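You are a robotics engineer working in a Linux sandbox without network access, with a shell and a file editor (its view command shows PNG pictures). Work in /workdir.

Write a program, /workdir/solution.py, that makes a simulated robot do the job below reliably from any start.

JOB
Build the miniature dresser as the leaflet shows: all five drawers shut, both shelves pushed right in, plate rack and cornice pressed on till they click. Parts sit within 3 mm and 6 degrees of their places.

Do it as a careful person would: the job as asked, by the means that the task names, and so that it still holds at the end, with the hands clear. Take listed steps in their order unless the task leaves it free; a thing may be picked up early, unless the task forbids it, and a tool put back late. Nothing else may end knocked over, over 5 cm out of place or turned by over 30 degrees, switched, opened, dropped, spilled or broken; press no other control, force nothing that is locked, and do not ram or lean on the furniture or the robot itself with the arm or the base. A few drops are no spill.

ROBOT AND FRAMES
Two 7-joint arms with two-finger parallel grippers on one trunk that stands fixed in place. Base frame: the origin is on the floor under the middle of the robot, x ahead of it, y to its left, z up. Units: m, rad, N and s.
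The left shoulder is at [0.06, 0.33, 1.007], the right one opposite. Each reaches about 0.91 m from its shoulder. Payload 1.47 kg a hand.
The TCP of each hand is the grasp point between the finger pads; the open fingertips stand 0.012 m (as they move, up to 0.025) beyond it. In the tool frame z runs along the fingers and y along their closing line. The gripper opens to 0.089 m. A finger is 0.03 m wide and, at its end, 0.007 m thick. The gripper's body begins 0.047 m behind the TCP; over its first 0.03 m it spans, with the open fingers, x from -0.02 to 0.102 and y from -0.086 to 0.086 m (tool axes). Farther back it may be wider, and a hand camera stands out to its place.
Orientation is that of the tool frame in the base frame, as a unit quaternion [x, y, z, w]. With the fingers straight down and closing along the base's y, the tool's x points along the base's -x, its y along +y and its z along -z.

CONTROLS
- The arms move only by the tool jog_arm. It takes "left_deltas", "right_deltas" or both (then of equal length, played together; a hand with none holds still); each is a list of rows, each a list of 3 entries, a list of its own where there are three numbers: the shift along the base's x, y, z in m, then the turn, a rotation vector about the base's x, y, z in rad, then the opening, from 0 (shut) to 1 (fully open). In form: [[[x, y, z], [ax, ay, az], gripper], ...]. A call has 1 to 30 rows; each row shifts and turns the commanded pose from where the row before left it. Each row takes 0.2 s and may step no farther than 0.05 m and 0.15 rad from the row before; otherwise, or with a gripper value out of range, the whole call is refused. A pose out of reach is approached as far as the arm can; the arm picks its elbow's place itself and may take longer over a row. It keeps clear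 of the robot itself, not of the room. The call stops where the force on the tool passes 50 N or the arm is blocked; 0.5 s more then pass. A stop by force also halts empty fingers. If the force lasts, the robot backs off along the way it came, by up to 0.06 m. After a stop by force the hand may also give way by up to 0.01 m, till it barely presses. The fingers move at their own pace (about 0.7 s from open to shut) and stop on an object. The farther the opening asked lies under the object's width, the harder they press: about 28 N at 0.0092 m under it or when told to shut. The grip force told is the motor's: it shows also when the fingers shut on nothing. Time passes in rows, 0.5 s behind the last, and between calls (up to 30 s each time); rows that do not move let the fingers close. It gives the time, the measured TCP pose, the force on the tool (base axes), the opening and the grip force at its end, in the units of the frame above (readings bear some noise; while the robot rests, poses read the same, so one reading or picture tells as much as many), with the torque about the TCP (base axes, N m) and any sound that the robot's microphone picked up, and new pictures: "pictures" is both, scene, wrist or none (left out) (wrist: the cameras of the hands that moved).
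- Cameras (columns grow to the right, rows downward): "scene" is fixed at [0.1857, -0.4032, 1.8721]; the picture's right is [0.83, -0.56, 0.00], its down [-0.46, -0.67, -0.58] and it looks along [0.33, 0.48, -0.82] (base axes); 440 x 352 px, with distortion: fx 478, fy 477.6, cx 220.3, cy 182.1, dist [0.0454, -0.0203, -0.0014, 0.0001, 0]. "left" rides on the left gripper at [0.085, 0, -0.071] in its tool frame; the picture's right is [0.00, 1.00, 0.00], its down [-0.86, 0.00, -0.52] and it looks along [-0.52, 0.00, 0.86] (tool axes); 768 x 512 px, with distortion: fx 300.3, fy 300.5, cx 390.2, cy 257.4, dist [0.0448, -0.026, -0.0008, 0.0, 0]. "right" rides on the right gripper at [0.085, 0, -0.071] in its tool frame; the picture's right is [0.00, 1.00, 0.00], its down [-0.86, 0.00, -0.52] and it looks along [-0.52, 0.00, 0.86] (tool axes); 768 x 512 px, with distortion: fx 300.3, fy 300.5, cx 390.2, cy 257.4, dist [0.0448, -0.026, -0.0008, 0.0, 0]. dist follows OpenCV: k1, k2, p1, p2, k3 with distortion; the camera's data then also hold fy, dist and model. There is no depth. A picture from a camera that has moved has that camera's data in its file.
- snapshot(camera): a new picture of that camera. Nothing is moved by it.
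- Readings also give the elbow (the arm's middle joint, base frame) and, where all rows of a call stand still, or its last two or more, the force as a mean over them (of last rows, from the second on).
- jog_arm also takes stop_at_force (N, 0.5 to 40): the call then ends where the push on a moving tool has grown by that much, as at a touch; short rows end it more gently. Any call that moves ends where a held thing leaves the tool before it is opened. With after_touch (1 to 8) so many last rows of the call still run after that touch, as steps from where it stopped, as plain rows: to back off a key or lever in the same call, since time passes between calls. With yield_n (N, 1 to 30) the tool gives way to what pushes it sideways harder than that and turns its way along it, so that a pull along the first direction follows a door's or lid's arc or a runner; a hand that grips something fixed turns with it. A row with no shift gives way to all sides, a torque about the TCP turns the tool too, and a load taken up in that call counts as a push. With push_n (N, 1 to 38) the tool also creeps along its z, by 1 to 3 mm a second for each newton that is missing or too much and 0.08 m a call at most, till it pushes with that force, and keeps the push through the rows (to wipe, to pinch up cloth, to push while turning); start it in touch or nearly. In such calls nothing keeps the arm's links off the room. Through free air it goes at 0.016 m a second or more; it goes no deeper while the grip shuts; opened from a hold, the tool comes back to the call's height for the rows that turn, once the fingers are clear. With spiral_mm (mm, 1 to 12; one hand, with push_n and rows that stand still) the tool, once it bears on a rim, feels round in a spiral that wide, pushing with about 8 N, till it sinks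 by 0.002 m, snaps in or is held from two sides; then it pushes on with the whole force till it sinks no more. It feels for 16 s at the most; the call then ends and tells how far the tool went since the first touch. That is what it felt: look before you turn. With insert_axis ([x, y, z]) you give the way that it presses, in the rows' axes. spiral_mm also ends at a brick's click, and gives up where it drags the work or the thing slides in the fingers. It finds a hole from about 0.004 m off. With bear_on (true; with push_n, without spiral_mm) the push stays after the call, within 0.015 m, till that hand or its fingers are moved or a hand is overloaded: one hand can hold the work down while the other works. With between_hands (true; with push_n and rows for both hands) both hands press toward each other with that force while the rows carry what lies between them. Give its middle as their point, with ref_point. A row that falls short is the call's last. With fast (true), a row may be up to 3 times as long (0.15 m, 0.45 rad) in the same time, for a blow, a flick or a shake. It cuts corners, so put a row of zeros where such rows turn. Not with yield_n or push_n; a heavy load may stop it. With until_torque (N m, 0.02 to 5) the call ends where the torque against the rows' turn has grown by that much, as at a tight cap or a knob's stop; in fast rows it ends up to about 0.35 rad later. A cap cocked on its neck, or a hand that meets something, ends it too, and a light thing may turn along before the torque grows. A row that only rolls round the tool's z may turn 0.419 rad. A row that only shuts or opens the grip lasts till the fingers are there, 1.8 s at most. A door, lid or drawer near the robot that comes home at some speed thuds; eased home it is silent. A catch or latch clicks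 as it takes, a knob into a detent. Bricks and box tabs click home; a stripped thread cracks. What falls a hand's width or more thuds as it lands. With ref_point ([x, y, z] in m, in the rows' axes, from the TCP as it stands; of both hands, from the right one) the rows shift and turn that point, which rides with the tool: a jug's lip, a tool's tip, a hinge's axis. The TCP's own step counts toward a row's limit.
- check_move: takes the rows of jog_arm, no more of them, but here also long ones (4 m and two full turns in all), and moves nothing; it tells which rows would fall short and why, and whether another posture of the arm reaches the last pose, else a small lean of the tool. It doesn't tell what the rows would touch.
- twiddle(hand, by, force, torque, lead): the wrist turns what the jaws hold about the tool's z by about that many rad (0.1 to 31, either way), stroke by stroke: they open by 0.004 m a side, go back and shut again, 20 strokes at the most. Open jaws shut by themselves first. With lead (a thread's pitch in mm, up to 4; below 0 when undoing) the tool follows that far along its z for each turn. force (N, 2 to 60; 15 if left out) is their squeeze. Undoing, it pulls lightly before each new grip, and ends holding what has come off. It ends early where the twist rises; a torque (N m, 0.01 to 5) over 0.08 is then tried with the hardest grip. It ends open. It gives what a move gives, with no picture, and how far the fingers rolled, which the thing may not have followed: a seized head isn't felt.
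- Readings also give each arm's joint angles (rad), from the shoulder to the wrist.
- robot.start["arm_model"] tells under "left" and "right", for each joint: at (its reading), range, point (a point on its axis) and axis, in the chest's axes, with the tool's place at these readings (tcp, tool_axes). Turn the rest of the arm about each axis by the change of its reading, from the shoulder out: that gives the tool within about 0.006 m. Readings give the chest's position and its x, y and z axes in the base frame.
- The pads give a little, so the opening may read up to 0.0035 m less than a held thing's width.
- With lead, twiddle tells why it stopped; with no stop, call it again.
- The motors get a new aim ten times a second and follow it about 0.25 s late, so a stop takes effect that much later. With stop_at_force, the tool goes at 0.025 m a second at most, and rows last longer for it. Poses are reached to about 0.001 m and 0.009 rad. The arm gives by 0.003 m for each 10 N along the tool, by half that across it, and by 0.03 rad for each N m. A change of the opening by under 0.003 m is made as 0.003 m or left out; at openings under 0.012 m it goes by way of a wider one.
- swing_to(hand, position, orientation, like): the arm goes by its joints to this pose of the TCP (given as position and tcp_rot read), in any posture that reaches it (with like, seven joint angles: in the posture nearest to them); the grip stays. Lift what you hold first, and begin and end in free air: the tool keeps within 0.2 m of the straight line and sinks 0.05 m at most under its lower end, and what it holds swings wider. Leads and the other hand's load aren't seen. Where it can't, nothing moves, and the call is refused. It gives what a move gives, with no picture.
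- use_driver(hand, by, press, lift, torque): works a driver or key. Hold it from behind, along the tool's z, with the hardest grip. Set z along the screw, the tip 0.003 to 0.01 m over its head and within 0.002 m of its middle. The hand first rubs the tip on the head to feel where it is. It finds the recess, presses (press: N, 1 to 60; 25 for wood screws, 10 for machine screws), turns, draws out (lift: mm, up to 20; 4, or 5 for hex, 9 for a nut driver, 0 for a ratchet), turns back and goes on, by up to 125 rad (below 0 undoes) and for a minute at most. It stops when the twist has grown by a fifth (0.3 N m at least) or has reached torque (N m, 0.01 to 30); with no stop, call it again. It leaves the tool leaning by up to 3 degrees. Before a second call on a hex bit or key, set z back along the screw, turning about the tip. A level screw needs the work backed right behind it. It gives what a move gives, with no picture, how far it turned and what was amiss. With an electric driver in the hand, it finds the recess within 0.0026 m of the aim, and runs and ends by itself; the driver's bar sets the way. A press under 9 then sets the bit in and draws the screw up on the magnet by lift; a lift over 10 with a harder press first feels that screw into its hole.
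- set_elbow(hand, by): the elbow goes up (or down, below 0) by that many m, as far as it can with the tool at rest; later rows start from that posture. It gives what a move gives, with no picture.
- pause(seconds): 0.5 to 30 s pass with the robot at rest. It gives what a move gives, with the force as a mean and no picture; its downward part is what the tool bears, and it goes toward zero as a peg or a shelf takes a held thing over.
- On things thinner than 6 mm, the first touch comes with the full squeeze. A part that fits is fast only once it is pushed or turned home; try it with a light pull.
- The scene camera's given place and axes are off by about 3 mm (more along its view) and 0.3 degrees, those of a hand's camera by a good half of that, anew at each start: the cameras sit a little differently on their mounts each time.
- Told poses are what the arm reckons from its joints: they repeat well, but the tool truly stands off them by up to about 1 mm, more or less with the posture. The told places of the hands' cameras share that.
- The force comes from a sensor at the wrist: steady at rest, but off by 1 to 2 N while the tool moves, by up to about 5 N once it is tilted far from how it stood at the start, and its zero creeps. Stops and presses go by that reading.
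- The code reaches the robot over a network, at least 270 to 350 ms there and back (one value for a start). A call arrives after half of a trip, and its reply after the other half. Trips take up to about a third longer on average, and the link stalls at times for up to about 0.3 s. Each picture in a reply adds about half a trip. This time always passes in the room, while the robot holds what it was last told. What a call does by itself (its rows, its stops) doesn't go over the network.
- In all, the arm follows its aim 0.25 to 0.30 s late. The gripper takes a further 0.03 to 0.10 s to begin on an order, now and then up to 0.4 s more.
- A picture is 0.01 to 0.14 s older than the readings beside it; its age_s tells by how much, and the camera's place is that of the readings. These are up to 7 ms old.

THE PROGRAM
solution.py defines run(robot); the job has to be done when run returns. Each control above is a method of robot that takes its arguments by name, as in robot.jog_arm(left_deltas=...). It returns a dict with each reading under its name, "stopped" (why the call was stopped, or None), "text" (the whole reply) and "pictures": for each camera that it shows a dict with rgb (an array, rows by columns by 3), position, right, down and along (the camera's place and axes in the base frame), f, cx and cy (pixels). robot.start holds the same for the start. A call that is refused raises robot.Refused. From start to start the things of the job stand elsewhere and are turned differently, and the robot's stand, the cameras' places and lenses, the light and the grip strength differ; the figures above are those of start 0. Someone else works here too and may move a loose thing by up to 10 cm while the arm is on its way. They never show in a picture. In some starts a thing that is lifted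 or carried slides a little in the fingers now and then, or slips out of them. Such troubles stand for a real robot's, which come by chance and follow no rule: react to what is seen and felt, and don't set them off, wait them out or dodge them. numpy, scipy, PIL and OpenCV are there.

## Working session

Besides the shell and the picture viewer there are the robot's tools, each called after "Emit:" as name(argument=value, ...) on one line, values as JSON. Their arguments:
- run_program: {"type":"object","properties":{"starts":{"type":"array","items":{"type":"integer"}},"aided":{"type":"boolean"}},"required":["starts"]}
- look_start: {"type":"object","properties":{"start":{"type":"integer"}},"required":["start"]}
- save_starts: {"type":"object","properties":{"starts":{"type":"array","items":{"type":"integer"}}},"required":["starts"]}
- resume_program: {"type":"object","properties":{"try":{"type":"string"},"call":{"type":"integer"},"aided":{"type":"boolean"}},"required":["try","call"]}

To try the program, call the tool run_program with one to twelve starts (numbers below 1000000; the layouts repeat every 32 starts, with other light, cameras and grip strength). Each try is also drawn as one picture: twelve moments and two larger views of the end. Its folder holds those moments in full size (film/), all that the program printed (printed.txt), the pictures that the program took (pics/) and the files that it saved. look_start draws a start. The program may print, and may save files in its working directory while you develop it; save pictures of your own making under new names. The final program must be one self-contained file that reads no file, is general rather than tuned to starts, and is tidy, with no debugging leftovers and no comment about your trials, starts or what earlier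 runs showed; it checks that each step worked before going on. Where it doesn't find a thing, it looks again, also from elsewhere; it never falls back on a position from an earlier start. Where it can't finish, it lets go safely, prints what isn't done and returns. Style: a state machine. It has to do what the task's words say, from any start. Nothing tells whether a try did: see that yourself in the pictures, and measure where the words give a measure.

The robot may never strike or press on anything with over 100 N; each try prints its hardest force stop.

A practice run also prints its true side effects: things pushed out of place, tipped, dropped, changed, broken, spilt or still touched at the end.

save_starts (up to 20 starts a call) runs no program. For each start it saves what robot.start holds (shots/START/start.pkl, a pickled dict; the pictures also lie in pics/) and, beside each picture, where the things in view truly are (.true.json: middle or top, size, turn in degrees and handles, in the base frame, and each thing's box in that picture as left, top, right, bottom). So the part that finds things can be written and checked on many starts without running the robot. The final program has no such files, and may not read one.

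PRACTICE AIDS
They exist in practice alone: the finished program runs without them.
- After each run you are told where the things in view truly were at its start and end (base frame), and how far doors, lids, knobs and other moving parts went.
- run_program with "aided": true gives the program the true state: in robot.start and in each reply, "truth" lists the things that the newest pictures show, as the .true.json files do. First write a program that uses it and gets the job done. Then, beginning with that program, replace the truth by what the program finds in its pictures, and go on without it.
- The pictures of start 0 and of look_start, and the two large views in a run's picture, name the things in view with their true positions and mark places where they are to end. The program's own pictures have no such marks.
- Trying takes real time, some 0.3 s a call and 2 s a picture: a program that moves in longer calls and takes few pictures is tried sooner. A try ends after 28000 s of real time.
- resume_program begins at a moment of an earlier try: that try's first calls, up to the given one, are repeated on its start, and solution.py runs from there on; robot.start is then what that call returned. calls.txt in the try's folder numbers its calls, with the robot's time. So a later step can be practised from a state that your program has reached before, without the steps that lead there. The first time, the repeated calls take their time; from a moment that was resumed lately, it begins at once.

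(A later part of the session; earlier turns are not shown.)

View /workdir/dev/v/a.png

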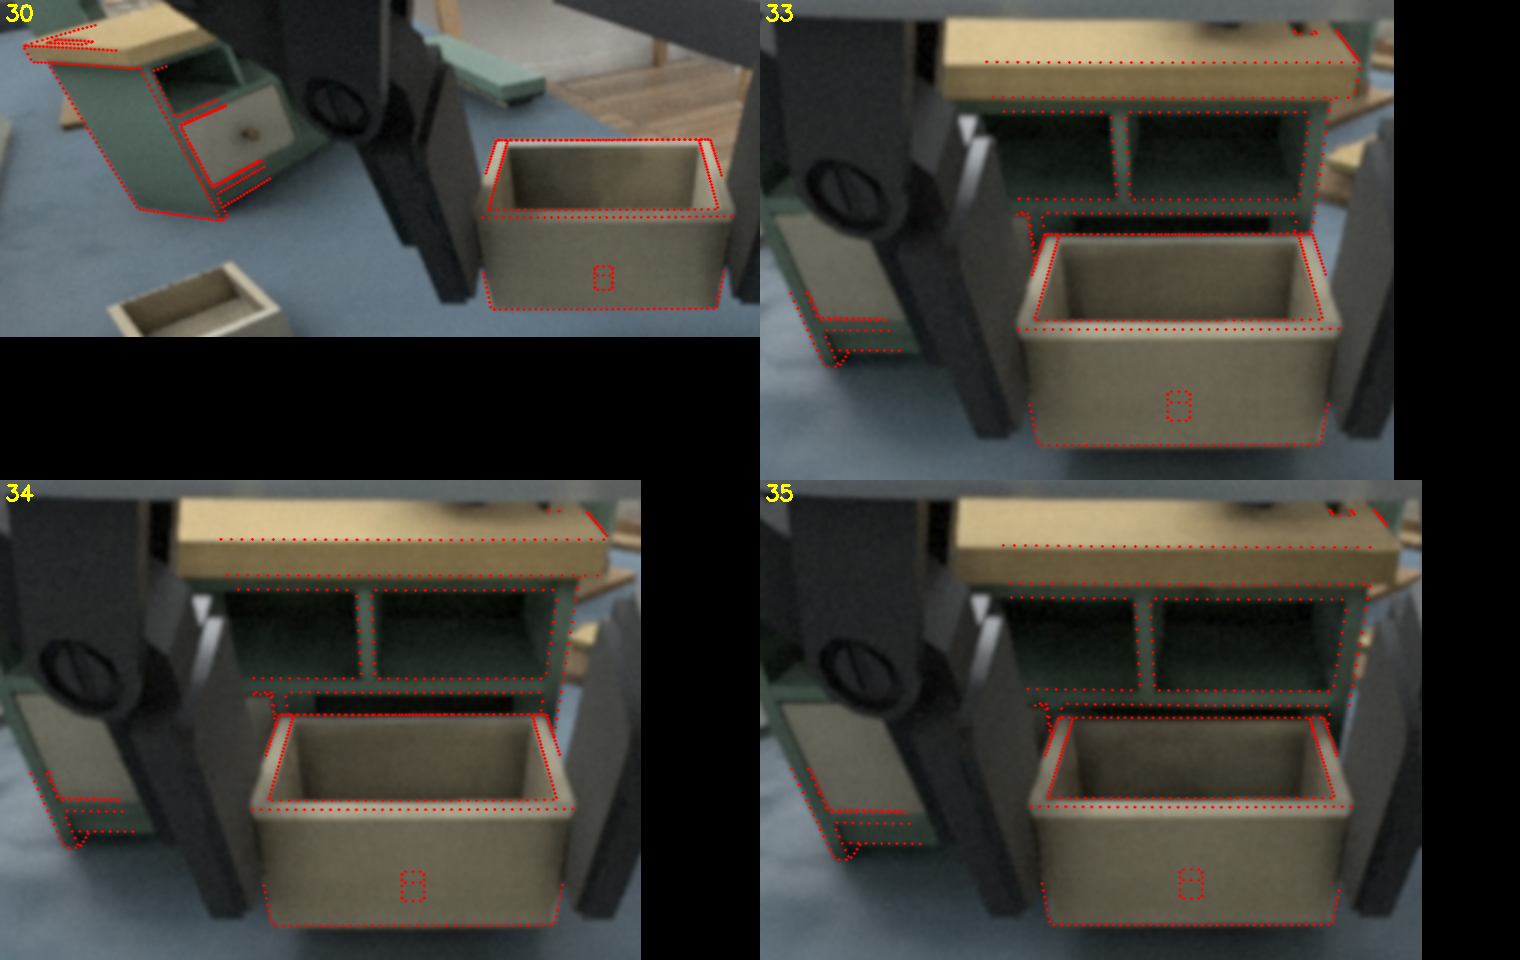

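```bash
cd /workdir; cat src/35_find.py; sed -n 55,85p src/30_fit.py
```

```text
# ---------------------------------------------------------------- finding shapes in pictures

def edge_field(view):
    """For each pixel a complex number: how clear an edge is there, and twice the heading that it has if level."""
    gx, gy = (cv2.Sobel(view.image, cv2.CV_32F, *order, scale=0.125) for order in ((1, 0), (0, 1)))
    tensor = (gx * gx - gy * gy).sum(2) + 2j * (gx * gy).sum(2)
    size = np.abs(tensor).astype(np.float32) + 1e-6
    clear = size / (size + (1.2 * view.grain) ** 2) * size / cv2.dilate(size, np.ones((3, 3)))
    across = np.sqrt(tensor / size)
    rows, columns = np.indices(size.shape)
    x, y = (columns - view.centre[0]) / view.focus[0], (rows - view.centre[1]) / view.focus[1]
    normal = np.stack([across.real, across.imag, -x * across.real - y * across.imag], -1) @ view.camera[:2, :3].T
    field = -(normal[..., 0] + 1j * normal[..., 1]) ** 2
    field *= clear / (np.abs(field) + 1e-9)
    return np.dstack([field.real, field.imag]).astype(np.float32)


class Relief:
    """The edges of some views, laid over a level grid at any height."""

    def __init__(self, views, low, high, rim, cell=2 * MM):
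        self.views, self.cell, self.low = views, cell, np.asarray(low[:2]) - rim
        self.rim = round(rim / cell)
        self.shape = tuple(np.rint((np.asarray(high[:2]) + rim - self.low) / cell).astype(int))
        self.spots = np.moveaxis(np.indices(self.shape), 0, -1) * cell + self.low
        self.fields, self.layers = [self.prepare(view) for view in views], {}

    def prepare(self, view):
        """A view's widened edges, with a weight that is zero where a hand is in the way."""
        middle = np.append(self.spots.mean((0, 1)), TABLE_TOP)
        blur = np.clip(0.8 * self.cell * view.focus[0] / np.linalg.norm(view.camera[:3, 3] - middle), 1, 2.5)
        field = cv2.GaussianBlur(edge_field(view), (0, 0), blur) * (1.6 * blur)
        field /= np.maximum(1, np.linalg.norm(field, axis=2, keepdims=True))
        height, width = field.shape[:2]
        uv = np.moveaxis(np.mgrid[2:height:4, 2:width:4][::-1], 0, -1)
        rays = np.dstack([(uv - view.centre) / view.focus, np.ones(uv.shape[:2])]).reshape(-1, 3)
        free = ~view.screens.hides(view.camera[:3, 3], apply(view.camera, rays * 2))
        free = cv2.resize(free.reshape(uv.shape[:2]).astype(np.float32), (width, height))[..., None]
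        return np.dstack([field * free, free]).astype(np.float32)

    def layer(self, number):
        if number not in self.layers:
            points = np.dstack([self.spots, np.full(self.shape, number * self.cell)])[::4, ::4]
            total = np.zeros((*self.shape, 3), np.float32)
            to_fine = np.float32([[4, 0, 0], [0, 4, 0]])
            for view, field in zip(self.views, self.fields):
                q = apply(inv(view.camera), points)
                sharpness = np.minimum(1, (self.cell * view.focus[0] / np.linalg.norm(q, axis=2) / 2) ** 2)
                coarse = np.dstack([view.pixels(q), sharpness * (np.hypot(q[..., 0], q[..., 1]) < 1.5 * q[..., 2])])
                fine = cv2.warpAffine(np.clip(coarse, -1e4, 1e4).astype(np.float32), to_fine, self.shape[::-1],
                                      borderMode=cv2.BORDER_REPLICATE)
                total += cv2.remap(field, fine[..., 0], fine[..., 1], cv2.INTER_LINEAR) * fine[..., 2:]
            self.layers[number] = np.ascontiguousarray(np.moveaxis(total[..., :2] / (total[..., 2:] + 0.05), 2, 0))
        return self.layers[number]

    def candidates(self, shape, rest, yaws, count):
        """The likeliest poses of a shape that lies as in rest, but shifted and turned; each with a score."""
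        points, dirs = apply(rest, shape.points), shape.dirs @ rest[:3, :3].T
        eyes = apply(inv(rest), [rest[:3, 3] + 0.3 * EZ + 0.15 * level(a) for a in np.arange(5) * 72 * DEG])
        shown = np.mean([~shape.hides(eye, shape.points) for eye in eyes], 0) > 0.7
        usable = np.flatnonzero(shown & (np.abs(dirs[:, 2]) < 0.5))
        usable = np.random.default_rng(0).permutation(usable)[:70]
        points, slants = points[usable], 2 * np.arctan2(dirs[usable, 1], dirs[usable, 0])
        layers = [self.layer(round(z / self.cell)) for z in points[:, 2]]
        rows, columns = np.array(self.shape) - 2 * self.rim
        best, best_yaw = np.full((rows, columns), -np.inf, np.float32), np.zeros((rows, columns))
        for yaw in yaws:
            score = np.zeros((rows, columns), np.float32)
            cells = np.clip(np.rint(apply(turn(EZ * yaw), points)[:, :2] / self.cell).astype(int), -self.rim, self.rim) + self.rim
            for layer, (i, j), slant in zip(layers, cells, slants + 2 * yaw):
                for plane, share in zip(layer, (np.cos(slant), np.sin(slant))):
                    cv2.scaleAdd(plane[i:i + rows, j:j + columns], share, score, score)
            best_yaw[score > best] = yaw
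            best = np.maximum(best, score)
        peaks = np.argwhere(best == cv2.dilate(best, np.ones((9, 9))))
        peaks = peaks[np.argsort(-best[tuple(peaks.T)])[:count]]
        return [(best[i, j] / len(points), upright(*self.spots[i + self.rim, j + self.rim], 0, best_yaw[i, j]) @ rest) for i, j in peaks]


# Each colour's warmth and greenness, taken against the table's, and how much the warmth varies.
TINTS = {"table": (0.0, 0.0, 0.08), "green": (0.29, 0.125, 0.1), "white": (0.39, 0.0, 0.1), "beige": (0.55, 0.025, 0.11),
         "yellow": (0.77, 0.075, 0.14), "brown": (0.85, 0.01, 0.15), "tan": (0.75, 0.02, 0.17)}


def tint(colours):
    red, green, blue = np.log(colours + 6).T
    return np.column_stack([red - blue, green - (red + blue) / 2])


def table_tint(view, bench):
    """The tint of the bare table in a view, or None if too little of it shows."""
    spots = apply(bench, np.random.default_rng(0).uniform((0, -1, 0), (0.4, 0, 0), (1500, 3)))
    tints = tint(view.colours(spots[view.shows(spots)]))
    bluest = tints[tints[:, 0] < min(-0.1, np.percentile(tints[:, 0], 60))] if len(tints) else tints
    return np.median(bluest, 0) if len(bluest) > 60 else None


def colour_votes(thing, view, others, frame=None):
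    """For each pixel on a thing, how much its colour speaks for the thing (up to 1) or against it (down to -1)."""
    T = thing.pose_in(view)
    q = apply(inv(view.camera) @ (T if frame is None else frame), thing.shape.corners(5 * MM))
    if q[:, 2].min() < 0.02:
        return np.zeros(0)
    step = max(1 / view.focus[0], np.ptp(q[:, :2] / q[:, 2:], axis=0).prod() ** 0.5 / 90)
    x, y = (np.arange(max(-1.3, line.min()), min(1.3, line.max()), step) for line in (q[:, :2] / q[:, 2:]).T)
    rays = np.stack(np.meshgrid(x, y, [1.0]), -1).reshape(-1, 3)
    own = inv(T) @ view.camera
    solids, depth = thing.shape.first_hit(own[:3, 3], rays @ own[:3, :3].T)
    spots = apply(view.camera, rays[solids >= 0] * depth[solids >= 0, None])
    seen = view.shows(spots, [other for other in others if other is not thing])
    colours = view.colours(spots[seen])
    tints = tint(colours) - view.table

    def density(expected):
        return np.exp(-0.5 * (((tints[:, 0] - expected[..., 0]) / expected[..., 2]) ** 2 + ((tints[:, 1] - expected[..., 1]) / 0.035) ** 2))
    expected = np.array([TINTS[colour] for colour in thing.shape.colours])[solids[solids >= 0][seen]]
    odds = np.log(density(expected) + 0.02) - np.log(2 * density(np.array(TINTS["table"])) + 0.15)
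    return np.clip(odds / 2, -1, 1) * (colours.max(1) > 18) * (colours.max(1) < 250)


def rating(thing, views, others):
    """How well edges and colours agree with a thing: about 1 where it is there, under 0.7 where it isn't."""
    votes = np.concatenate([colour_votes(thing, view, others) for view in views])
    return support(thing, views, others, 1.2) + 0.3 * votes.sum() / (np.abs(votes).sum() + 5)


def facing_votes(thing, twin, view, others):
    """How much more a view speaks for a thing as it is than for the same thing turned by twin."""
    def votes(one, frame):
        total = 0.5 * colour_votes(one, view, others, frame).sum()
        for trace in traces_of(one, [view], others, 9999):
            places, strength = trace.match(2)
            total += (trace.weight * (strength * np.exp(-0.5 * (places / 1.2) ** 2) - 0.55)).sum()
        return total

    margins = []
    for T in (thing.T, thing.T @ twin):
        one = thing.at(T)
        refine([one], [view], [spread(1, 1)], others, reaches=(2, 1.5))
        margins.append(votes(one, one.pose_in(view)) - votes(one.at(one.T @ twin), one.pose_in(view)))
    return (margins[0] - margins[1]) / 2
    """A shape and its pose: in the room, or in the tool's frame while a hand holds it."""

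    def __init__(self, shape, T):
        self.shape, self.T, self.hand = shape, T, None

    def pose_in(self, view):
        return view.tools[self.hand] @ self.T if self.hand else self.T

    def at(self, T):
        other = copy.copy(self)
        other.T = T
        return other


class Trace:
    """The edge points of one thing that one view should show."""

    def __init__(self, thing, view, others=(), limit=700):
        self.thing, self.view = thing, view
        shape = thing.shape
        seen = view.shows(apply(thing.pose_in(view), shape.points), [thing, *others])
        self.points, self.dirs = shape.points[seen], shape.dirs[seen]
        self.place(view.camera)
        self.weight = np.clip(self.stretch / 500, 0, 1)
        a, b = cKDTree(self.uv).query_pairs(4.0, output_type="ndarray").T
        apart = np.abs(((self.uv[a] - self.uv[b]) * self.normal[a]).sum(1))
        crowded = (apart > 0.4) & (apart < 2.6) & (np.abs((self.normal[a] * self.normal[b]).sum(1)) > 0.95)
        self.weight[np.union1d(a[crowded], b[crowded])] *= 0.25
        some = slice(None, None, max(1, int(np.ceil(len(self.points) / limit))))
        self.points, self.dirs, self.weight = self.points[some], self.dirs[some], self.weight[some]
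        self.place(view.camera)
```

```bash
cd /workdir; sed -n '14,200p' runs/016_start2/log.txt | cut -c1-210 | grep -v "facing"; echo; grep -v facing runs/016_start3/log.txt | sed -n '20,48p' | cut -c1-170
```

```text
SURVEY left wide drawer call 15 t=None cpu 267
    found []
PLAN left wide drawer call 33 t=None cpu 377
SURVEY left wide drawer call 33 t=None cpu 377
    found []
PLAN left wide drawer call 49 t=None cpu 485
FETCH left wide drawer call 49 t=None cpu 485
    move wide drawer r c5.0 pick 0,58,5.76,0 g[ 0. 11. 31.] o74 table (0.612 -0.055 0.730 y-90 t0) o74
    track v22 wide drawer  True [-0.3 0.5 1.4|0.1 0.1 0.3] r1.14
    track v22 base  True [0.8 0.0 1.1|0.0 0.1 0.1] r1.18
    closed 57.6 (57.7..57.7) [-0.22  0.09 -0.59]
    track v23 wide drawer right True [-0.1 -0.4 1.7|-0.4 -0.0 0.0] r1.15
DELIVER left wide drawer call 59 t=None cpu 493
    move wide drawer r c3.0 pick - g[ 0. 11. 29.] o68 table (0.612 -0.055 0.730 y-90 t0) o74
    track v24 wide drawer right True [-0.0 1.5 -2.1|3.1 0.0 -0.0] r1.17
    call 64 jog_arm STOP  [] {} [([0.0, 0.0, 0.2], 88.8), ([-0.5, -0.5, -0.8], 57.6)]
    touch 3 True moved 2.9 short 3.0 [-0.5 -0.5 -0.8]
    track v25 wide drawer  True [-0.3 -0.6 0.5|0.1 -0.0 -0.1] r1.09
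    track v25 base  True [-0.4 0.2 0.7|0.0 0.1 -0.0] r1.14
    track v25 shelf  True [0.1 1.1 -0.1|-0.1 -1.0 -0.5] r1.12
PLAN left wide drawer call 67 t=None cpu 495
FETCH left wide drawer call 67 t=None cpu 495
    move base l c1.2 pick 1,51,4.97,3.14 g[-3.  0. 79.] o67 table (0.590 0.100 0.730 y-125 t0) o67
    track v26 base  True [-0.4 0.3 -0.3|0.1 0.1 -0.3] r1.26
    closed 50.9 (51.0..51.0) [0.06 0.33 1.46]
    track v27 base left True [-0.8 -0.1 -0.7|-0.1 0.1 -0.0] r1.25
DELIVER left wide drawer call 76 t=None cpu 502
    move base l c0.2 pick - g[-2. -0. 79.] o61 table (0.590 0.100 0.730 y-125 t0) o67
    call 77 jog_arm STOP stopped in row 14 (left hand): the held thing left the tool; the commanded pose is now the measured one [] {} [([-0.2, -0.2, -0.1], 0.0), ([-0.5, -0.9, -1.1], 73.7)]
    LOSE base (0.616 0.083 0.770 y-87 t0) v 27
  TROUBLE the base has slipped out of the left hand call 77 v 27
RECOVER left wide drawer call 77 t=274.4 cpu 502
PLAN left wide drawer call 78 t=275.9 cpu 502
GIVE_UP left wide drawer call 78 t=275.9 cpu 502

    move wide drawer r c5.3 pick 0,58,6.02,0 g[ 0. -8. 26.] o74 slot left 21 o74
    track v12 wide drawer  True [0.7 0.0 1.0|0.0 0.1 -0.0] r1.17
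    track v12 small drawer  True [0.4 0.0 1.1|-0.0 -0.2 -0.1] r1.19
    track v12 small drawer  True [-0.2 -0.1 0.9|0.1 0.1 0.2] r1.13
    closed 57.5 (57.7..57.7) [ 0.94 -1.3   0.48]
    track v13 wide drawer right True [0.1 0.3 -0.2|0.1 -0.2 0.2] r1.14
DELIVER left wide drawer call 46 t=None cpu 62
    move wide drawer r c2.3 pick - g[-0. -8. 26.] o68 slot left 21 o74
    track v14 wide drawer right True [-0.1 -0.1 0.2|-0.3 0.1 -0.1] r1.13
    track v14 base  True [0.0 0.7 0.9|0.1 0.1 0.2] r1.19
    measure v14 1 [-0.2 -70.8 20.2|-0.6 -0.1 -0.1] left 70.9 aside 19.8 ang 0.6 dresser [0.1 0.6 0.5|0.1 0.1 0.1]
    tips left c1.9 [-0.17  0.3  -0.94] [-39.68   7.45  95.15]
    track v15 base  True [-0.7 -1.0 -1.0|-0.1 -0.1 -0.1] r1.07
    held True [-3.64 -0.78 12.95]
    track v16 wide drawer right True [-0.0 0.0 0.3|-0.1 -0.1 -0.1] r1.10
    track v16 base  True [3.8 2.2 3.6|-7.1 -1.5 0.2] r0.92
    measure v16 1 [-3.6 -53.6 -11.0|6.9 1.3 -0.3] left 57.0 aside 7.3 ang 7.1 dresser [3.8 2.2 3.6|-7.0 -1.5 0.2]
    track v17 wide drawer right True [0.0 0.0 0.1|0.2 -0.1 -0.1] r1.07
    track v17 base  True [-3.2 -0.9 1.9|1.2 -0.0 0.1] r1.13
    measure v17 1 [3.4 -49.6 0.9|-1.0 0.0 -0.2] left 49.7 aside 3.5 ang 1.0 dresser [-3.2 -0.9 1.9|1.2 0.0 0.1]
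    track v18 wide drawer right True [0.0 -0.0 -0.1|-0.1 -0.0 0.0] r1.10
    track v18 base  True [0.0 -0.5 -0.0|-0.0 0.0 0.0] r1.10
    measure v18 1 [0.1 -49.9 0.7|-0.3 -0.2 -0.0] left 49.9 aside 0.6 ang 0.3 dresser [0.0 -0.5 -0.0|-0.0 0.0 0.0]
    touch 8 False moved 9.8 short 0.5 [-0.3 -0.6 -0.5]
    track v19 wide drawer right True [-0.0 -0.0 0.0|0.0 -0.0 0.0] r1.15
    track v19 base  True [0.1 0.6 -0.1|0.1 -0.1 0.1] r1.11
    measure v19 1 [0.0 -36.1 0.6|-0.4 -0.1 -0.1] left 36.1 aside 0.4 ang 0.4 dresser [0.1 0.6 -0.1|0.1 -0.1 0.1]
    touch 14 False moved 14.6 short 0.7 [ 0.  -0.6 -0.5]
SEAT left wide drawer call 67 t=194.9 cpu 71
```

```bash
cd /workdir; grep -v facing runs/016_start3/log.txt | sed -n '48,66p' | cut -c1-170; echo; grep -v facing runs/016_start2/log.txt | sed -n '1,4p' | cut -c1-700; echo;  awk '/^FETCH plate rack/{p=1} p' runs/016_start5/log.txt | grep -v facing | head -60 | cut -c1-170
```

```text
SEAT left wide drawer call 67 t=194.9 cpu 71
    tips right c0.9 [-0.    0.71 -0.71] [-30.75 -49.36  37.32]
    track v20 base  True [1.3 -3.3 -5.2|6.0 2.3 0.0] r0.93
  TROUBLE the dresser has moved call 73 v 20
RECOVER left wide drawer call 73 t=None cpu 72
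PLAN left wide drawer call 73 t=None cpu 72
FETCH left wide drawer call 73 t=None cpu 72
    move wide drawer l c9.1 pick 0,58,0,0 g[  0. -14.  13.] o74 table (0.738 0.220 0.773 y-90 t90) o74
  TROUBLE the robot refused a move (it found no way there; nothing moved) call 77 v 20
RECOVER left wide drawer call 77 t=217.4 cpu 73
PLAN left wide drawer call 77 t=217.4 cpu 73
FETCH left wide drawer call 77 t=217.4 cpu 73
    move wide drawer l c8.9 pick 0,58,0,0 g[  0. -14.  13.] o74 table (0.738 0.220 0.773 y-90 t90) o74
  TROUBLE the robot refused a move (it found no way there; nothing moved) call 77 v 20
RECOVER left wide drawer call 77 t=217.4 cpu 75
PLAN left wide drawer call 77 t=217.4 cpu 75
FETCH left wide drawer call 77 t=217.4 cpu 75
    move wide drawer l c8.9 pick 0,58,0,0 g[  0. -14.  13.] o74 table (0.738 0.220 0.773 y-90 t90) o74
  TROUBLE the robot refused a move (it found no way there; nothing moved) call 77 v 20

ORIENT None call 0 t=0.0 cpu 0
SURVEY None call 0 t=0.0 cpu 1
    found [('wide drawer', '(0.595 0.330 0.743 y92 t0)', 8), ('small drawer', '(0.672 0.231 0.738 y153 t0)', 87), ('base', '(0.676 0.046 0.765 y6 t0)', 256), ('small drawer', '(0.679 0.340 0.738 y-92 t0)', 12), ('small drawer', '(0.729 0.154 0.738 y4 t0)', 50), ('wide drawer', '(0.600 0.147 0.743 y-109 t0)', 51), ('shelf', '(0.659 -0.165 0.748 y-90 t1)', 1847), ('plate rack', '(0.740 -0.165 0.787 y-90 t0)', 3485), ('cornice', '(0.551 -0.099 0.739 y-92 t0)', 39)]
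PLAN None call 15 t=None cpu 267

FETCH plate rack call 496 t=None cpu 236
    move plate rack r c4.1 pick 1,3,1.31,0,0.61 g[-25.  12.  -4.] o30 -> l 1,28,4.71,0 g[ 0.  0. 93.] at [ 0.56 -0.    0.91] slot left 0 o44
    track v130 plate rack  True [2.6 0.7 0.3|0.1 0.2 0.5] r0.92
    closed 13.6 (3.0..19.8) [-0.55  1.43  6.11]
    track v131 plate rack right True [-0.9 0.0 -0.2|0.3 -0.7 -0.1] r1.11
DELIVER plate rack call 506 t=None cpu 267
    move plate rack r c1.0 pick - g[-24.  12.  -3.] o13 -> l 1,28,4.71,0 g[ 0.  0. 93.] at [ 0.56 -0.    0.91] slot left 0 o44
    track v132 plate rack right True [0.2 -0.2 0.3|-0.2 -0.1 0.1] r1.15
    track v133 plate rack right True [0.7 1.3 -0.3|-0.6 0.1 -0.0] r1.21
    closed 27.6 (28.0..28.0) [ 0.29 -0.3   0.86]
    track v134 plate rack left True [-0.5 -1.0 1.5|-0.5 0.2 0.0] r1.18
PLAN plate rack call 519 t=None cpu 283
DELIVER plate rack call 519 t=None cpu 283
    move plate rack l c0.2 pick - g[ 0.  0. 91.] o38 slot left 0 o44
    track v135 plate rack left True [-0.1 -0.1 0.1|-0.1 0.0 -0.0] r1.16
    track v135 base  True [-0.4 0.1 -0.0|0.2 -0.1 0.1] r1.20
    measure v135 1 [-0.4 0.9 52.2|-0.1 0.4 -0.1] left 52.6 aside 1.1 ang 0.5 dresser [-0.3 1.0 0.2|0.2 -0.2 0.2]
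  TROUBLE the robot refused a move (it found no way there; nothing moved) call 524 v 135
RECOVER plate rack call 524 t=1179.0 cpu 286
PLAN plate rack call 524 t=1179.0 cpu 286
DELIVER plate rack call 524 t=1179.0 cpu 286
    move plate rack l c0.2 pick - g[ 0. -0. 91.] o38 slot left 0 o44
    track v136 plate rack left True [0.0 -0.7 -0.5|-0.2 0.0 0.0] r1.16
    track v136 base  True [0.1 -1.1 -0.4|0.1 0.1 0.1] r1.20
    measure v136 1 [-1.5 1.0 51.2|-0.2 0.4 -0.1] left 51.7 aside 1.9 ang 0.5 dresser [0.1 -0.2 0.0|-0.0 0.0 0.1]
  TROUBLE the robot refused a move (it found no way there; nothing moved) call 526 v 136
RECOVER plate rack call 526 t=None cpu 288
PLAN plate rack call 526 t=None cpu 288
DELIVER plate rack call 526 t=None cpu 288
    move plate rack l c0.2 pick - g[ 0. -0. 91.] o38 slot left 0 o44
    track v137 plate rack left True [0.1 -0.7 -0.6|-0.1 -0.0 0.0] r1.13
    track v137 base  True [0.0 -1.0 -0.5|-0.1 0.0 -0.2] r1.19
    measure v137 1 [-0.8 0.3 51.3|-0.2 0.5 0.6] left 51.8 aside 1.4 ang 0.8 dresser [0.1 -0.3 -0.2|0.0 -0.1 -0.8]
    track v138 plate rack left True [0.1 -0.6 -0.7|-0.0 -0.0 -0.0] r1.11
    track v138 base  True [-0.4 0.4 0.1|0.1 0.3 1.5] r1.10
    track v139 base  True [0.5 -2.2 1.8|-0.2 -0.1 -0.7] r1.02
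    measure v139 2 [0.3 -1.5 10.7|-0.4 -0.5 -1.1] left 11.3 aside 2.8 ang 1.3 dresser [-0.0 1.1 0.5|0.0 0.3 1.4]
    track v140 plate rack left True [-0.6 0.0 -0.2|0.4 0.1 -0.2] r1.04
    track v140 base  True [-0.1 -1.7 -0.7|0.1 -0.0 -0.8] r1.17
    track v141 base  True [0.1 -0.9 1.9|-0.0 -0.0 0.1] r1.04
    measure v141 2 [-0.4 0.2 11.8|-0.3 0.1 0.5] left 12.0 aside 0.9 ang 0.6 dresser [0.1 -1.0 -0.1|-0.0 -0.1 -0.8]
    touch 8 False moved 6.9 short 3.3 [-1.2  0.2  5.2]
    track v142 plate rack left True [-0.2 -0.2 -0.2|0.1 0.1 -0.0] r1.13
    track v142 base  True [2.3 -0.2 1.1|0.0 -0.1 -0.0] r0.98
    track v143 base  True [-2.5 -1.3 0.2|-0.1 0.1 0.1] r1.00
    measure v143 2 [-2.4 0.5 1.6|0.3 0.4 -0.1] left 2.1 aside 2.5 ang 0.6 dresser [2.1 0.2 0.4|-0.1 -0.3 -0.1]
    call 541 jog_arm   ['heard: snap'] {'heard': 'snap'} [([-3.2, 1.3, 24.8], 27.6), ([-0.5, 1.1, 0.0], 88.8)]
    touch 30 False moved 5.7 short 14.3 [-3.2  1.3 24.8]
SEAT plate rack call 543 t=1217.9 cpu 297
    tips left c0.2 [ 0. -0. -1.] [  0.    9.5 190.3]
    track v144 base  False [-0.1 0.1 0.2|0.1 0.2 0.0] r0.08
    touch 30 False moved 14.6 short 11.2 [-5.  -2.5 16.9]
CHECK plate rack call 549 t=1231.3 cpu 299
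    track v145 base  False [-0.1 0.1 0.2|0.1 0.2 0.0] r-0.02
    LOSE plate rack (0.616 0.109 0.800 y-128 t0) v 145
    LOSE base (0.608 0.115 0.731 y-128 t0) v 145
  TROUBLE the dresser isn't where it was call 553 v 145
RECOVER plate rack call 553 t=None cpu 301
PLAN plate rack call 553 t=None cpu 301
SURVEY plate rack call 553 t=None cpu 301
```

```bash
cd /workdir; python3 dev/vw.py 16/5 138 139 142 143 144 145 -k base,rack -f; awk '/^FETCH plate rack/{p=1} p' runs/016_start6/log.txt | grep -v facing | grep -v track | head -42 | cut -c1-170
```

```text
FETCH plate rack call 690 t=None cpu 312
    move plate rack r c4.5 pick 1,3,1.05,0,0.61 g[-31.  12.  -6.] o29 -> l 1,28,4.71,0 g[ 0.  0. 93.] at [ 0.56 -0.21  0.86] slot left 0 o44
    closed 14.0 (3.0..18.7) [0.59 0.27 5.23]
DELIVER plate rack call 700 t=None cpu 336
    move plate rack r c1.0 pick - g[-30.  12.  -5.] o13 -> l 1,28,4.71,0 g[ 0.  0. 93.] at [ 0.56 -0.11  0.86] slot left 0 o44
    closed 27.5 (28.0..28.0) [ 0.16  1.35 -0.43]
PLAN plate rack call 712 t=None cpu 349
DELIVER plate rack call 712 t=None cpu 349
    move plate rack l c0.3 pick - g[-0.  0. 93.] o38 slot left 0 o44
    measure v184 1 [1.4 -0.7 51.6|-0.2 0.2 -0.1] left 51.9 aside 1.6 ang 0.3 dresser [-0.4 0.9 0.1|0.0 -0.3 -0.0]
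  TROUBLE the right arm has no free way call 716 v 184
RECOVER plate rack call 716 t=1561.5 cpu 364
PLAN plate rack call 716 t=1561.5 cpu 364
DELIVER plate rack call 716 t=1561.5 cpu 364
    move plate rack l c0.0 pick - g[-1. -0. 92.] o38 slot left 0 o44
    measure v185 1 [-0.3 -0.5 51.7|-0.3 0.1 -0.1] left 51.9 aside 0.7 ang 0.3 dresser [0.2 0.1 -0.1|0.0 0.1 -0.0]
  TROUBLE the right arm has no free way call 718 v 185
RECOVER plate rack call 718 t=None cpu 378
PLAN plate rack call 718 t=None cpu 378
DELIVER plate rack call 718 t=None cpu 378
    move plate rack l c0.0 pick - g[-0. -0. 92.] o38 slot left 0 o44
    measure v186 1 [-0.4 -0.7 51.8|-0.3 0.2 -0.1] left 52.0 aside 0.9 ang 0.4 dresser [-0.0 0.1 0.0|-0.0 0.0 -0.0]
    measure v188 2 [0.1 -0.3 11.3|-0.3 -0.4 -0.1] left 11.8 aside 0.4 ang 0.5 dresser [-0.1 -0.3 0.1|0.1 0.0 -0.1]
    touch 8 False moved 7.1 short 3.1 [-1.   0.4  4.8]
    measure v190 2 [-0.4 0.5 1.5|0.1 0.1 0.1] left 1.6 aside 0.7 ang 0.2 dresser [0.1 0.0 -0.1|-0.0 0.1 -0.2]
    call 731 jog_arm   ['heard: snap'] {'heard': 'snap'} [([-6.3, -0.7, 28.8], 28.0), ([0.6, 0.5, 0.0], 88.7)]
    touch 30 False moved 5.1 short 18.7 [-6.3 -0.7 28.8]
SEAT plate rack call 733 t=1622.1 cpu 387
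    tips left c0.0 [ 0. -0. -1.] [  0.    9.5 190.3]
    touch 30 False moved 14.6 short 12.3 [-2.3  0.2 16. ]
CHECK plate rack call 739 t=1636.6 cpu 388
    LOSE plate rack (0.629 0.099 0.799 y-146 t0) v 192
    LOSE base (0.624 0.107 0.730 y-146 t0) v 192
  TROUBLE the dresser isn't where it was call 743 v 192
RECOVER plate rack call 743 t=None cpu 390
PLAN plate rack call 743 t=None cpu 390
SURVEY plate rack call 743 t=None cpu 390
    found [('base', '(0.581 0.016 0.765 y-102 t0)', 518)]
PLAN plate rack call 748 t=None cpu 432
SURVEY plate rack call 748 t=None cpu 432
    LOSE shelf (0.646 -0.115 0.743 y-90 t0) v 201
    found []
```

View /workdir/dev/v/a.png

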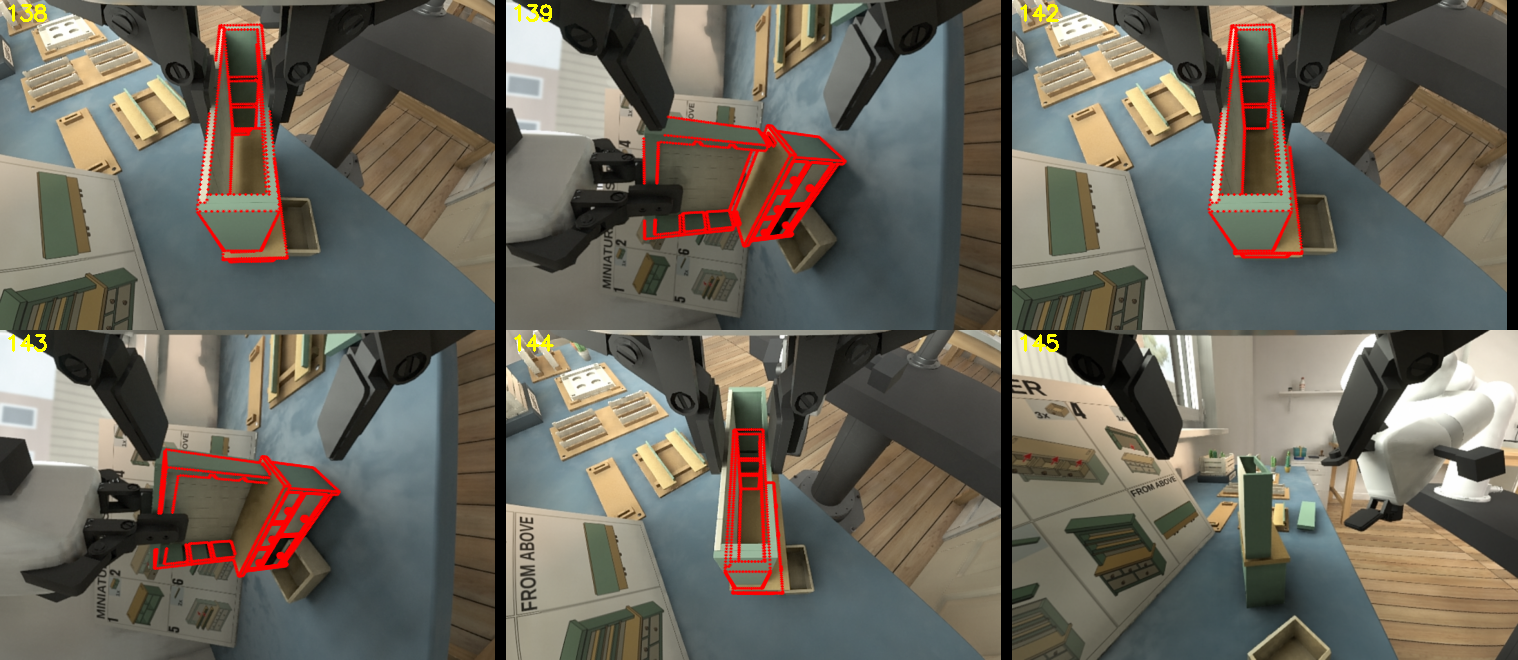

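```bash
cd /workdir; for s in 0 1 2 3 5 6; do echo $s $(stat -c %y runs/016_start$s/v001.pkl | cut -c12-19) $(ls -t runs/016_start$s/v*.pkl | head -1 | xargs stat -c %y | cut -c12-19) $(stat -c %y runs/016_start$s/film.png| cut -c12-19); done; ls runs/016_start1 | grep -v "^[sv][0-9]"; du -sh runs; df -h . | tail -1; awk '/^FETCH plate rack/{p=1} p' runs/016_start1/log.txt | grep -v facing | grep -v "track.*base  True\|PLAN\|RECOVER" | cut -c1-150 | head -120
```

```text
0 17:21:45 17:56:40 00:00:00
1 17:21:44 18:03:06 00:00:00
2 17:22:08 17:37:00 00:00:00
3 17:21:50 17:29:33 00:00:00
5 17:21:46 18:12:39 00:00:00
6 17:22:07 18:24:18 00:00:00
calls.txt
film
film.png
log.txt
pics
printed.txt
solution.py
1.2G	runs
/dev/vda        252G  2.8G   79G   4% /
FETCH plate rack call 494 t=None cpu 228
    move plate rack r c4.2 pick 1,3,1.83,3.14,0.61 g[25. 12. -4.] o30 -> l 1,28,4.71,0 g[ 0.  0. 93.] at [ 0.57 -0.1   0.94] slot left 0 o44
    track v127 plate rack  True [0.1 0.7 0.1|0.2 0.0 -0.2] r1.13
FETCH plate rack call 499 t=None cpu 263
    move plate rack l c6.0 pick 1,3,4.97,3.14,0.44 g[-25.  12. 100.] o20 slot left 0 o9
    track v128 plate rack  True [0.2 -1.2 0.3|0.3 -0.3 -0.2] r1.17
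    closed 10.5 (3.0..14.0) [-0.88  1.41  5.5 ]
    track v129 plate rack left True [-0.3 -0.1 0.7|-0.0 0.3 -0.1] r1.13
DELIVER plate rack call 512 t=None cpu 274
    move plate rack l c2.3 pick - g[-26.  12.  99.] o13 slot left 0 o9
    track v130 plate rack left True [-0.3 -0.0 0.0|-0.0 0.0 0.0] r1.17
    measure v130 1 [-0.4 -0.4 51.9|-0.3 0.0 0.1] left 52.0 aside 0.7 ang 0.3 dresser [1.2 0.0 0.4|0.1 -0.2 0.0]
    track v131 plate rack left True [0.1 -0.2 -0.7|-0.1 -0.1 0.0] r1.22
    measure v132 2 [-0.0 0.2 10.0|-0.1 0.3 0.4] left 10.3 aside 0.7 ang 0.5 dresser [0.9 -0.9 1.4|-0.2 -0.1 -0.2]
    call 524 jog_arm STOP  [] {} [([-0.4, 1.1, 0.0], 2.7), ([-0.3, 0.0, -0.8], 88.7)]
    touch 8 True moved 4.3 short 6.3 [-0.4  1.1  0. ]
    track v133 plate rack left True [-0.2 -0.3 -0.8|-0.1 -0.2 -0.1] r1.24
    measure v134 2 [0.3 0.8 5.4|-0.0 -0.1 0.1] left 5.5 aside 0.9 ang 0.2 dresser [-0.7 0.4 -0.8|0.2 0.1 -0.3]
  TROUBLE the plate rack has missed its place call 526 v 134
DELIVER plate rack call 527 t=1167.1 cpu 286
    move plate rack l c2.0 pick - g[-26.  12.  98.] o13 slot left 0 o9
    track v135 plate rack left True [-0.0 0.1 -0.5|0.1 -0.3 0.0] r1.18
    measure v135 1 [0.6 -1.0 53.5|-0.1 -0.6 -0.1] left 54.1 aside 1.3 ang 0.6 dresser [-0.3 0.3 -1.1|0.1 0.1 0.3]
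    track v136 plate rack left True [-0.1 -0.2 -1.2|-0.1 0.0 0.0] r1.22
    measure v137 2 [-0.2 -0.1 10.1|0.1 0.4 0.2] left 10.6 aside 0.4 ang 0.5 dresser [-0.0 -0.1 0.3|0.0 -0.1 0.2]
    touch 8 False moved 6.7 short 3.5 [-1.5  0.3  5.2]
    track v138 plate rack left True [0.2 -0.3 -0.3|-0.2 -0.2 -0.1] r1.22
    measure v139 2 [-0.1 -0.1 1.5|-0.1 -0.3 0.2] left 1.8 aside 0.3 ang 0.3 dresser [0.2 -0.2 0.5|-0.1 0.0 -0.1]
    call 538 jog_arm   ['heard: snap'] {'heard': 'snap'} [([-3.7, 0.4, 25.6], 3.1), ([-0.3, 0.3, -0.8], 88.7)]
    touch 30 False moved 6.6 short 14.1 [-3.7  0.4 25.6]
SEAT plate rack call 540 t=1195.2 cpu 294
    tips left c0.2 [-0. -0. -1.] [  0.    9.5 190.3]
    touch 30 False moved 18.9 short 7.1 [-2.4  0.1 10.7]
CHECK plate rack call 546 t=1209.0 cpu 295
    gauge v141 plate rack True [0.1 0.1 -0.2|-0.3 0.1 -0.1] left -0.0 aside 0.2 ang 0.3 r1.11
SEAT plate rack call 550 t=None cpu 296
    tips left c0.2 [-0. -0. -1.] [-40.    9.5 190.3]
    touch 33 False moved 18.6 short 7.6 [-2.2  0.  11.1]
    call 557 jog_arm STOP stopped in row 3 (left hand): the held thing left the tool; the commanded pose is now the measured one [] {} [([-1.0, 0.4, 0
  TROUBLE the left arm was stopped (stopped in row 3 (left hand): the held thing left the tool; the commanded pose is now the measured o) call 557 v 1
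CHECK plate rack call 557 t=1233.8 cpu 298
    gauge v143 plate rack True [0.1 0.1 -0.0|-0.2 0.1 -0.1] left 0.1 aside 0.2 ang 0.2 r1.12
SEAT plate rack call 561 t=None cpu 300
    tips left c0.2 [ 0. -0. -1.] [ 40.    9.5 190.3]
    touch 36 False moved 19.4 short 7.5 [-1.9  0.6 12.2]
    call 568 jog_arm STOP stopped in row 4 (left hand): the held thing left the tool; the commanded pose is now the measured one [] {} [([-1.1, 0.3, 0
  TROUBLE the left arm was stopped (stopped in row 4 (left hand): the held thing left the tool; the commanded pose is now the measured o) call 568 v 1
CHECK plate rack call 568 t=1256.4 cpu 301
    gauge v145 plate rack True [0.0 0.1 0.1|-0.1 0.0 -0.1] left 0.1 aside 0.3 ang 0.1 r1.13
FETCH lower shelf call 572 t=None cpu 302
    move shelf r c2.7 pick 1,24,4.71,3.14 g[11. 12. 21.] o40 -> l 2,11,1.57,0 g[-31. -18.   6.] at [ 0.56 -0.16  0.86] slot left 0 o27
    track v146 shelf  True [0.7 1.0 2.1|2.1 -0.3 0.1] r1.21
    closed 24.5 (24.3..24.3) [-0.33  0.11  0.2 ]
    track v147 shelf right True [-0.2 0.2 -1.8|-0.1 0.6 0.0] r1.07
DELIVER lower shelf call 582 t=None cpu 312
    move shelf r c1.0 pick - g[11. 12. 23.] o34 -> l 2,11,1.57,0 g[-31. -18.   6.] at [ 0.62 -0.16  0.87] slot left 0 o27
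    track v148 shelf right True [-0.1 -0.1 0.1|-0.1 -0.1 0.1] r1.14
    track v149 shelf right True [0.9 0.8 -0.3|0.0 -0.0 -0.0] r1.16
    closed 11.2 (11.0..11.0) [-1.01  0.53  0.39]
    track v150 shelf left True [0.6 1.5 -0.1|-0.2 0.2 1.7] r1.14
DELIVER lower shelf call 594 t=None cpu 318
    move shelf l c0.3 pick - g[-32. -19.   5.] o21 slot left 0 o27
    track v151 shelf left True [-0.1 -2.1 -0.0|0.0 -0.1 -2.2] r1.12
    measure v151 1 [-1.1 -55.2 -0.2|-0.0 -0.2 -2.1] left 57.5 aside 0.5 ang 2.2 dresser [-0.2 0.8 0.7|-0.0 -0.0 0.5]
    tips right c1.8 [-0.26 -0.   -0.97] [ -7.23   9.5  193.1 ]
    held True [-3.88 -2.24 12.62]
    track v153 shelf left True [-0.5 -0.3 -0.5|0.0 0.1 0.4] r1.09
    measure v153 1 [0.6 -32.0 0.9|-0.3 -0.0 0.3] left 32.3 aside 1.0 ang 0.4 dresser [-1.4 0.2 -0.6|0.4 -0.0 0.1]
    touch 8 False moved 9.4 short 0.8 [-1.3  0.3  0.4]
    track v154 shelf left True [-0.4 -1.3 -0.3|0.2 0.1 -0.7] r1.08
    measure v154 1 [0.5 -19.6 -0.5|0.1 0.3 -0.9] left 20.6 aside 1.1 ang 1.0 dresser [-0.2 0.1 0.1|0.0 -0.0 -0.0]
    touch 14 False moved 19.3 short 1.6 [-3.   1.3 -0.4]
CHECK lower shelf call 614 t=1364.8 cpu 329
    gauge v155 lower shelf True [-0.1 -0.6 -0.2|0.5 0.2 0.3] left 0.9 aside 0.3 ang 0.6 r1.00
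FETCH upper shelf call 619 t=None cpu 331
    move shelf r c2.8 pick 1,24,4.71,0 g[-11.  12.  21.] o40 -> l 2,11,1.57,3.14 g[ 31. -18.   6.] at [ 0.58 -0.16  0.88] slot left 6 o21
    track v156 shelf  True [0.7 0.9 0.5|0.7 -0.3 0.3] r1.22
    closed 24.5 (24.3..24.3) [-0.3  -0.18  0.18]
    track v157 shelf right True [0.4 0.0 -1.2|-0.2 -0.6 0.0] r1.10
DELIVER upper shelf call 629 t=None cpu 339
    move shelf r c2.0 pick - g[-11.  12.  23.] o34 -> l 2,11,1.57,3.14 g[ 31. -18.   6.] at [ 0.58 -0.16  0.88] slot left 6 o21
    track v158 shelf right True [0.1 -0.1 -0.2|0.3 0.1 0.0] r1.15
    track v159 shelf right True [0.4 0.6 -0.3|-0.2 0.1 -0.1] r1.18
    closed 11.2 (11.0..11.0) [-1.08  0.1   0.21]
    track v160 shelf left True [0.8 -3.0 0.2|0.1 0.2 -0.7] r0.89
DELIVER upper shelf call 641 t=None cpu 345
    move shelf l c1.3 pick - g[ 31. -15.   5.] o21 slot left 6 o21
  TROUBLE the left arm has no free way call 644 v 160
DELIVER upper shelf call 644 t=1439.8 cpu 359
    move shelf l c1.3 pick - g[ 31. -15.   5.] o21 slot left 6 o21
    track v161 shelf left True [-3.7 3.9 -0.2|-0.2 -0.0 1.5] r1.13
    measure v161 1 [-4.7 -48.3 -0.8|-0.2 -0.3 1.4] left 49.8 aside 5.4 ang 1.5 dresser [0.3 1.0 0.5|0.2 0.0 0.1]
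    tips right c1.7 [-0.26  0.   -0.97] [ -7.23   9.5  193.1 ]
    held True [-4.21 -3.19 12.67]
    track v163 shelf left True [3.8 -3.8 -0.0|-0.0 -0.0 -1.7] r1.14
    measure v163 1 [3.9 -35.1 1.4|0.1 -0.3 -1.5] left 36.7 aside 4.8 ang 1.6 dresser [-0.3 -0.1 -1.1|0.1 -0.0 -0.1]
    track v164 shelf left True [-0.2 0.1 -0.3|-0.2 0.0 0.0] r1.11
    measure v164 1 [-0.0 -32.3 -0.5|-0.0 -0.1 0.1] left 32.4 aside 0.6 ang 0.1 dresser [-0.3 -0.0 -0.2|0.0 0.0 0.1]
    touch 8 False moved 9.9 short 0.9 [-1.3  0.3  0.4]
    track v165 shelf left True [-3.0 1.9 -0.5|0.0 0.1 3.1] r1.11
    measure v165 1 [-3.5 -28.2 -4.4|3.8 -0.9 6.7] left 35.5 aside 7.1 ang 7.7 dresser [-1.1 3.7 1.6|-3.9 0.8 -3.0]
  TROUBLE the upper shelf has missed its place call 659 v 165
    call 660 jog_arm STOP stopped in row 3 (right hand): the held thing left the tool; the commanded pose is now the measured one [] {} [([-1.3, 0.0, 
  TROUBLE the left arm was stopped (stopped in row 3 (right hand): the held thing left the tool; the commanded pose is now the measured ) call 660 v 1
DELIVER upper shelf call 661 t=1487.2 cpu 367
    move shelf NONE
  TROUBLE there is no way on with the shelf call 661 v 165
DELIVER upper shelf call 661 t=1487.2 cpu 372
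    move shelf NONE
  TROUBLE there is no way on with the shelf call 661 v 165
DELIVER upper shelf call 661 t=1487.2 cpu 376
    move shelf NONE
  TROUBLE there is no way on with the shelf call 661 v 165
```

```bash
cd /workdir; python3 dev/vw.py 16/1 153 161 164 165 -k left,base -f
```

```text
(no output)
```

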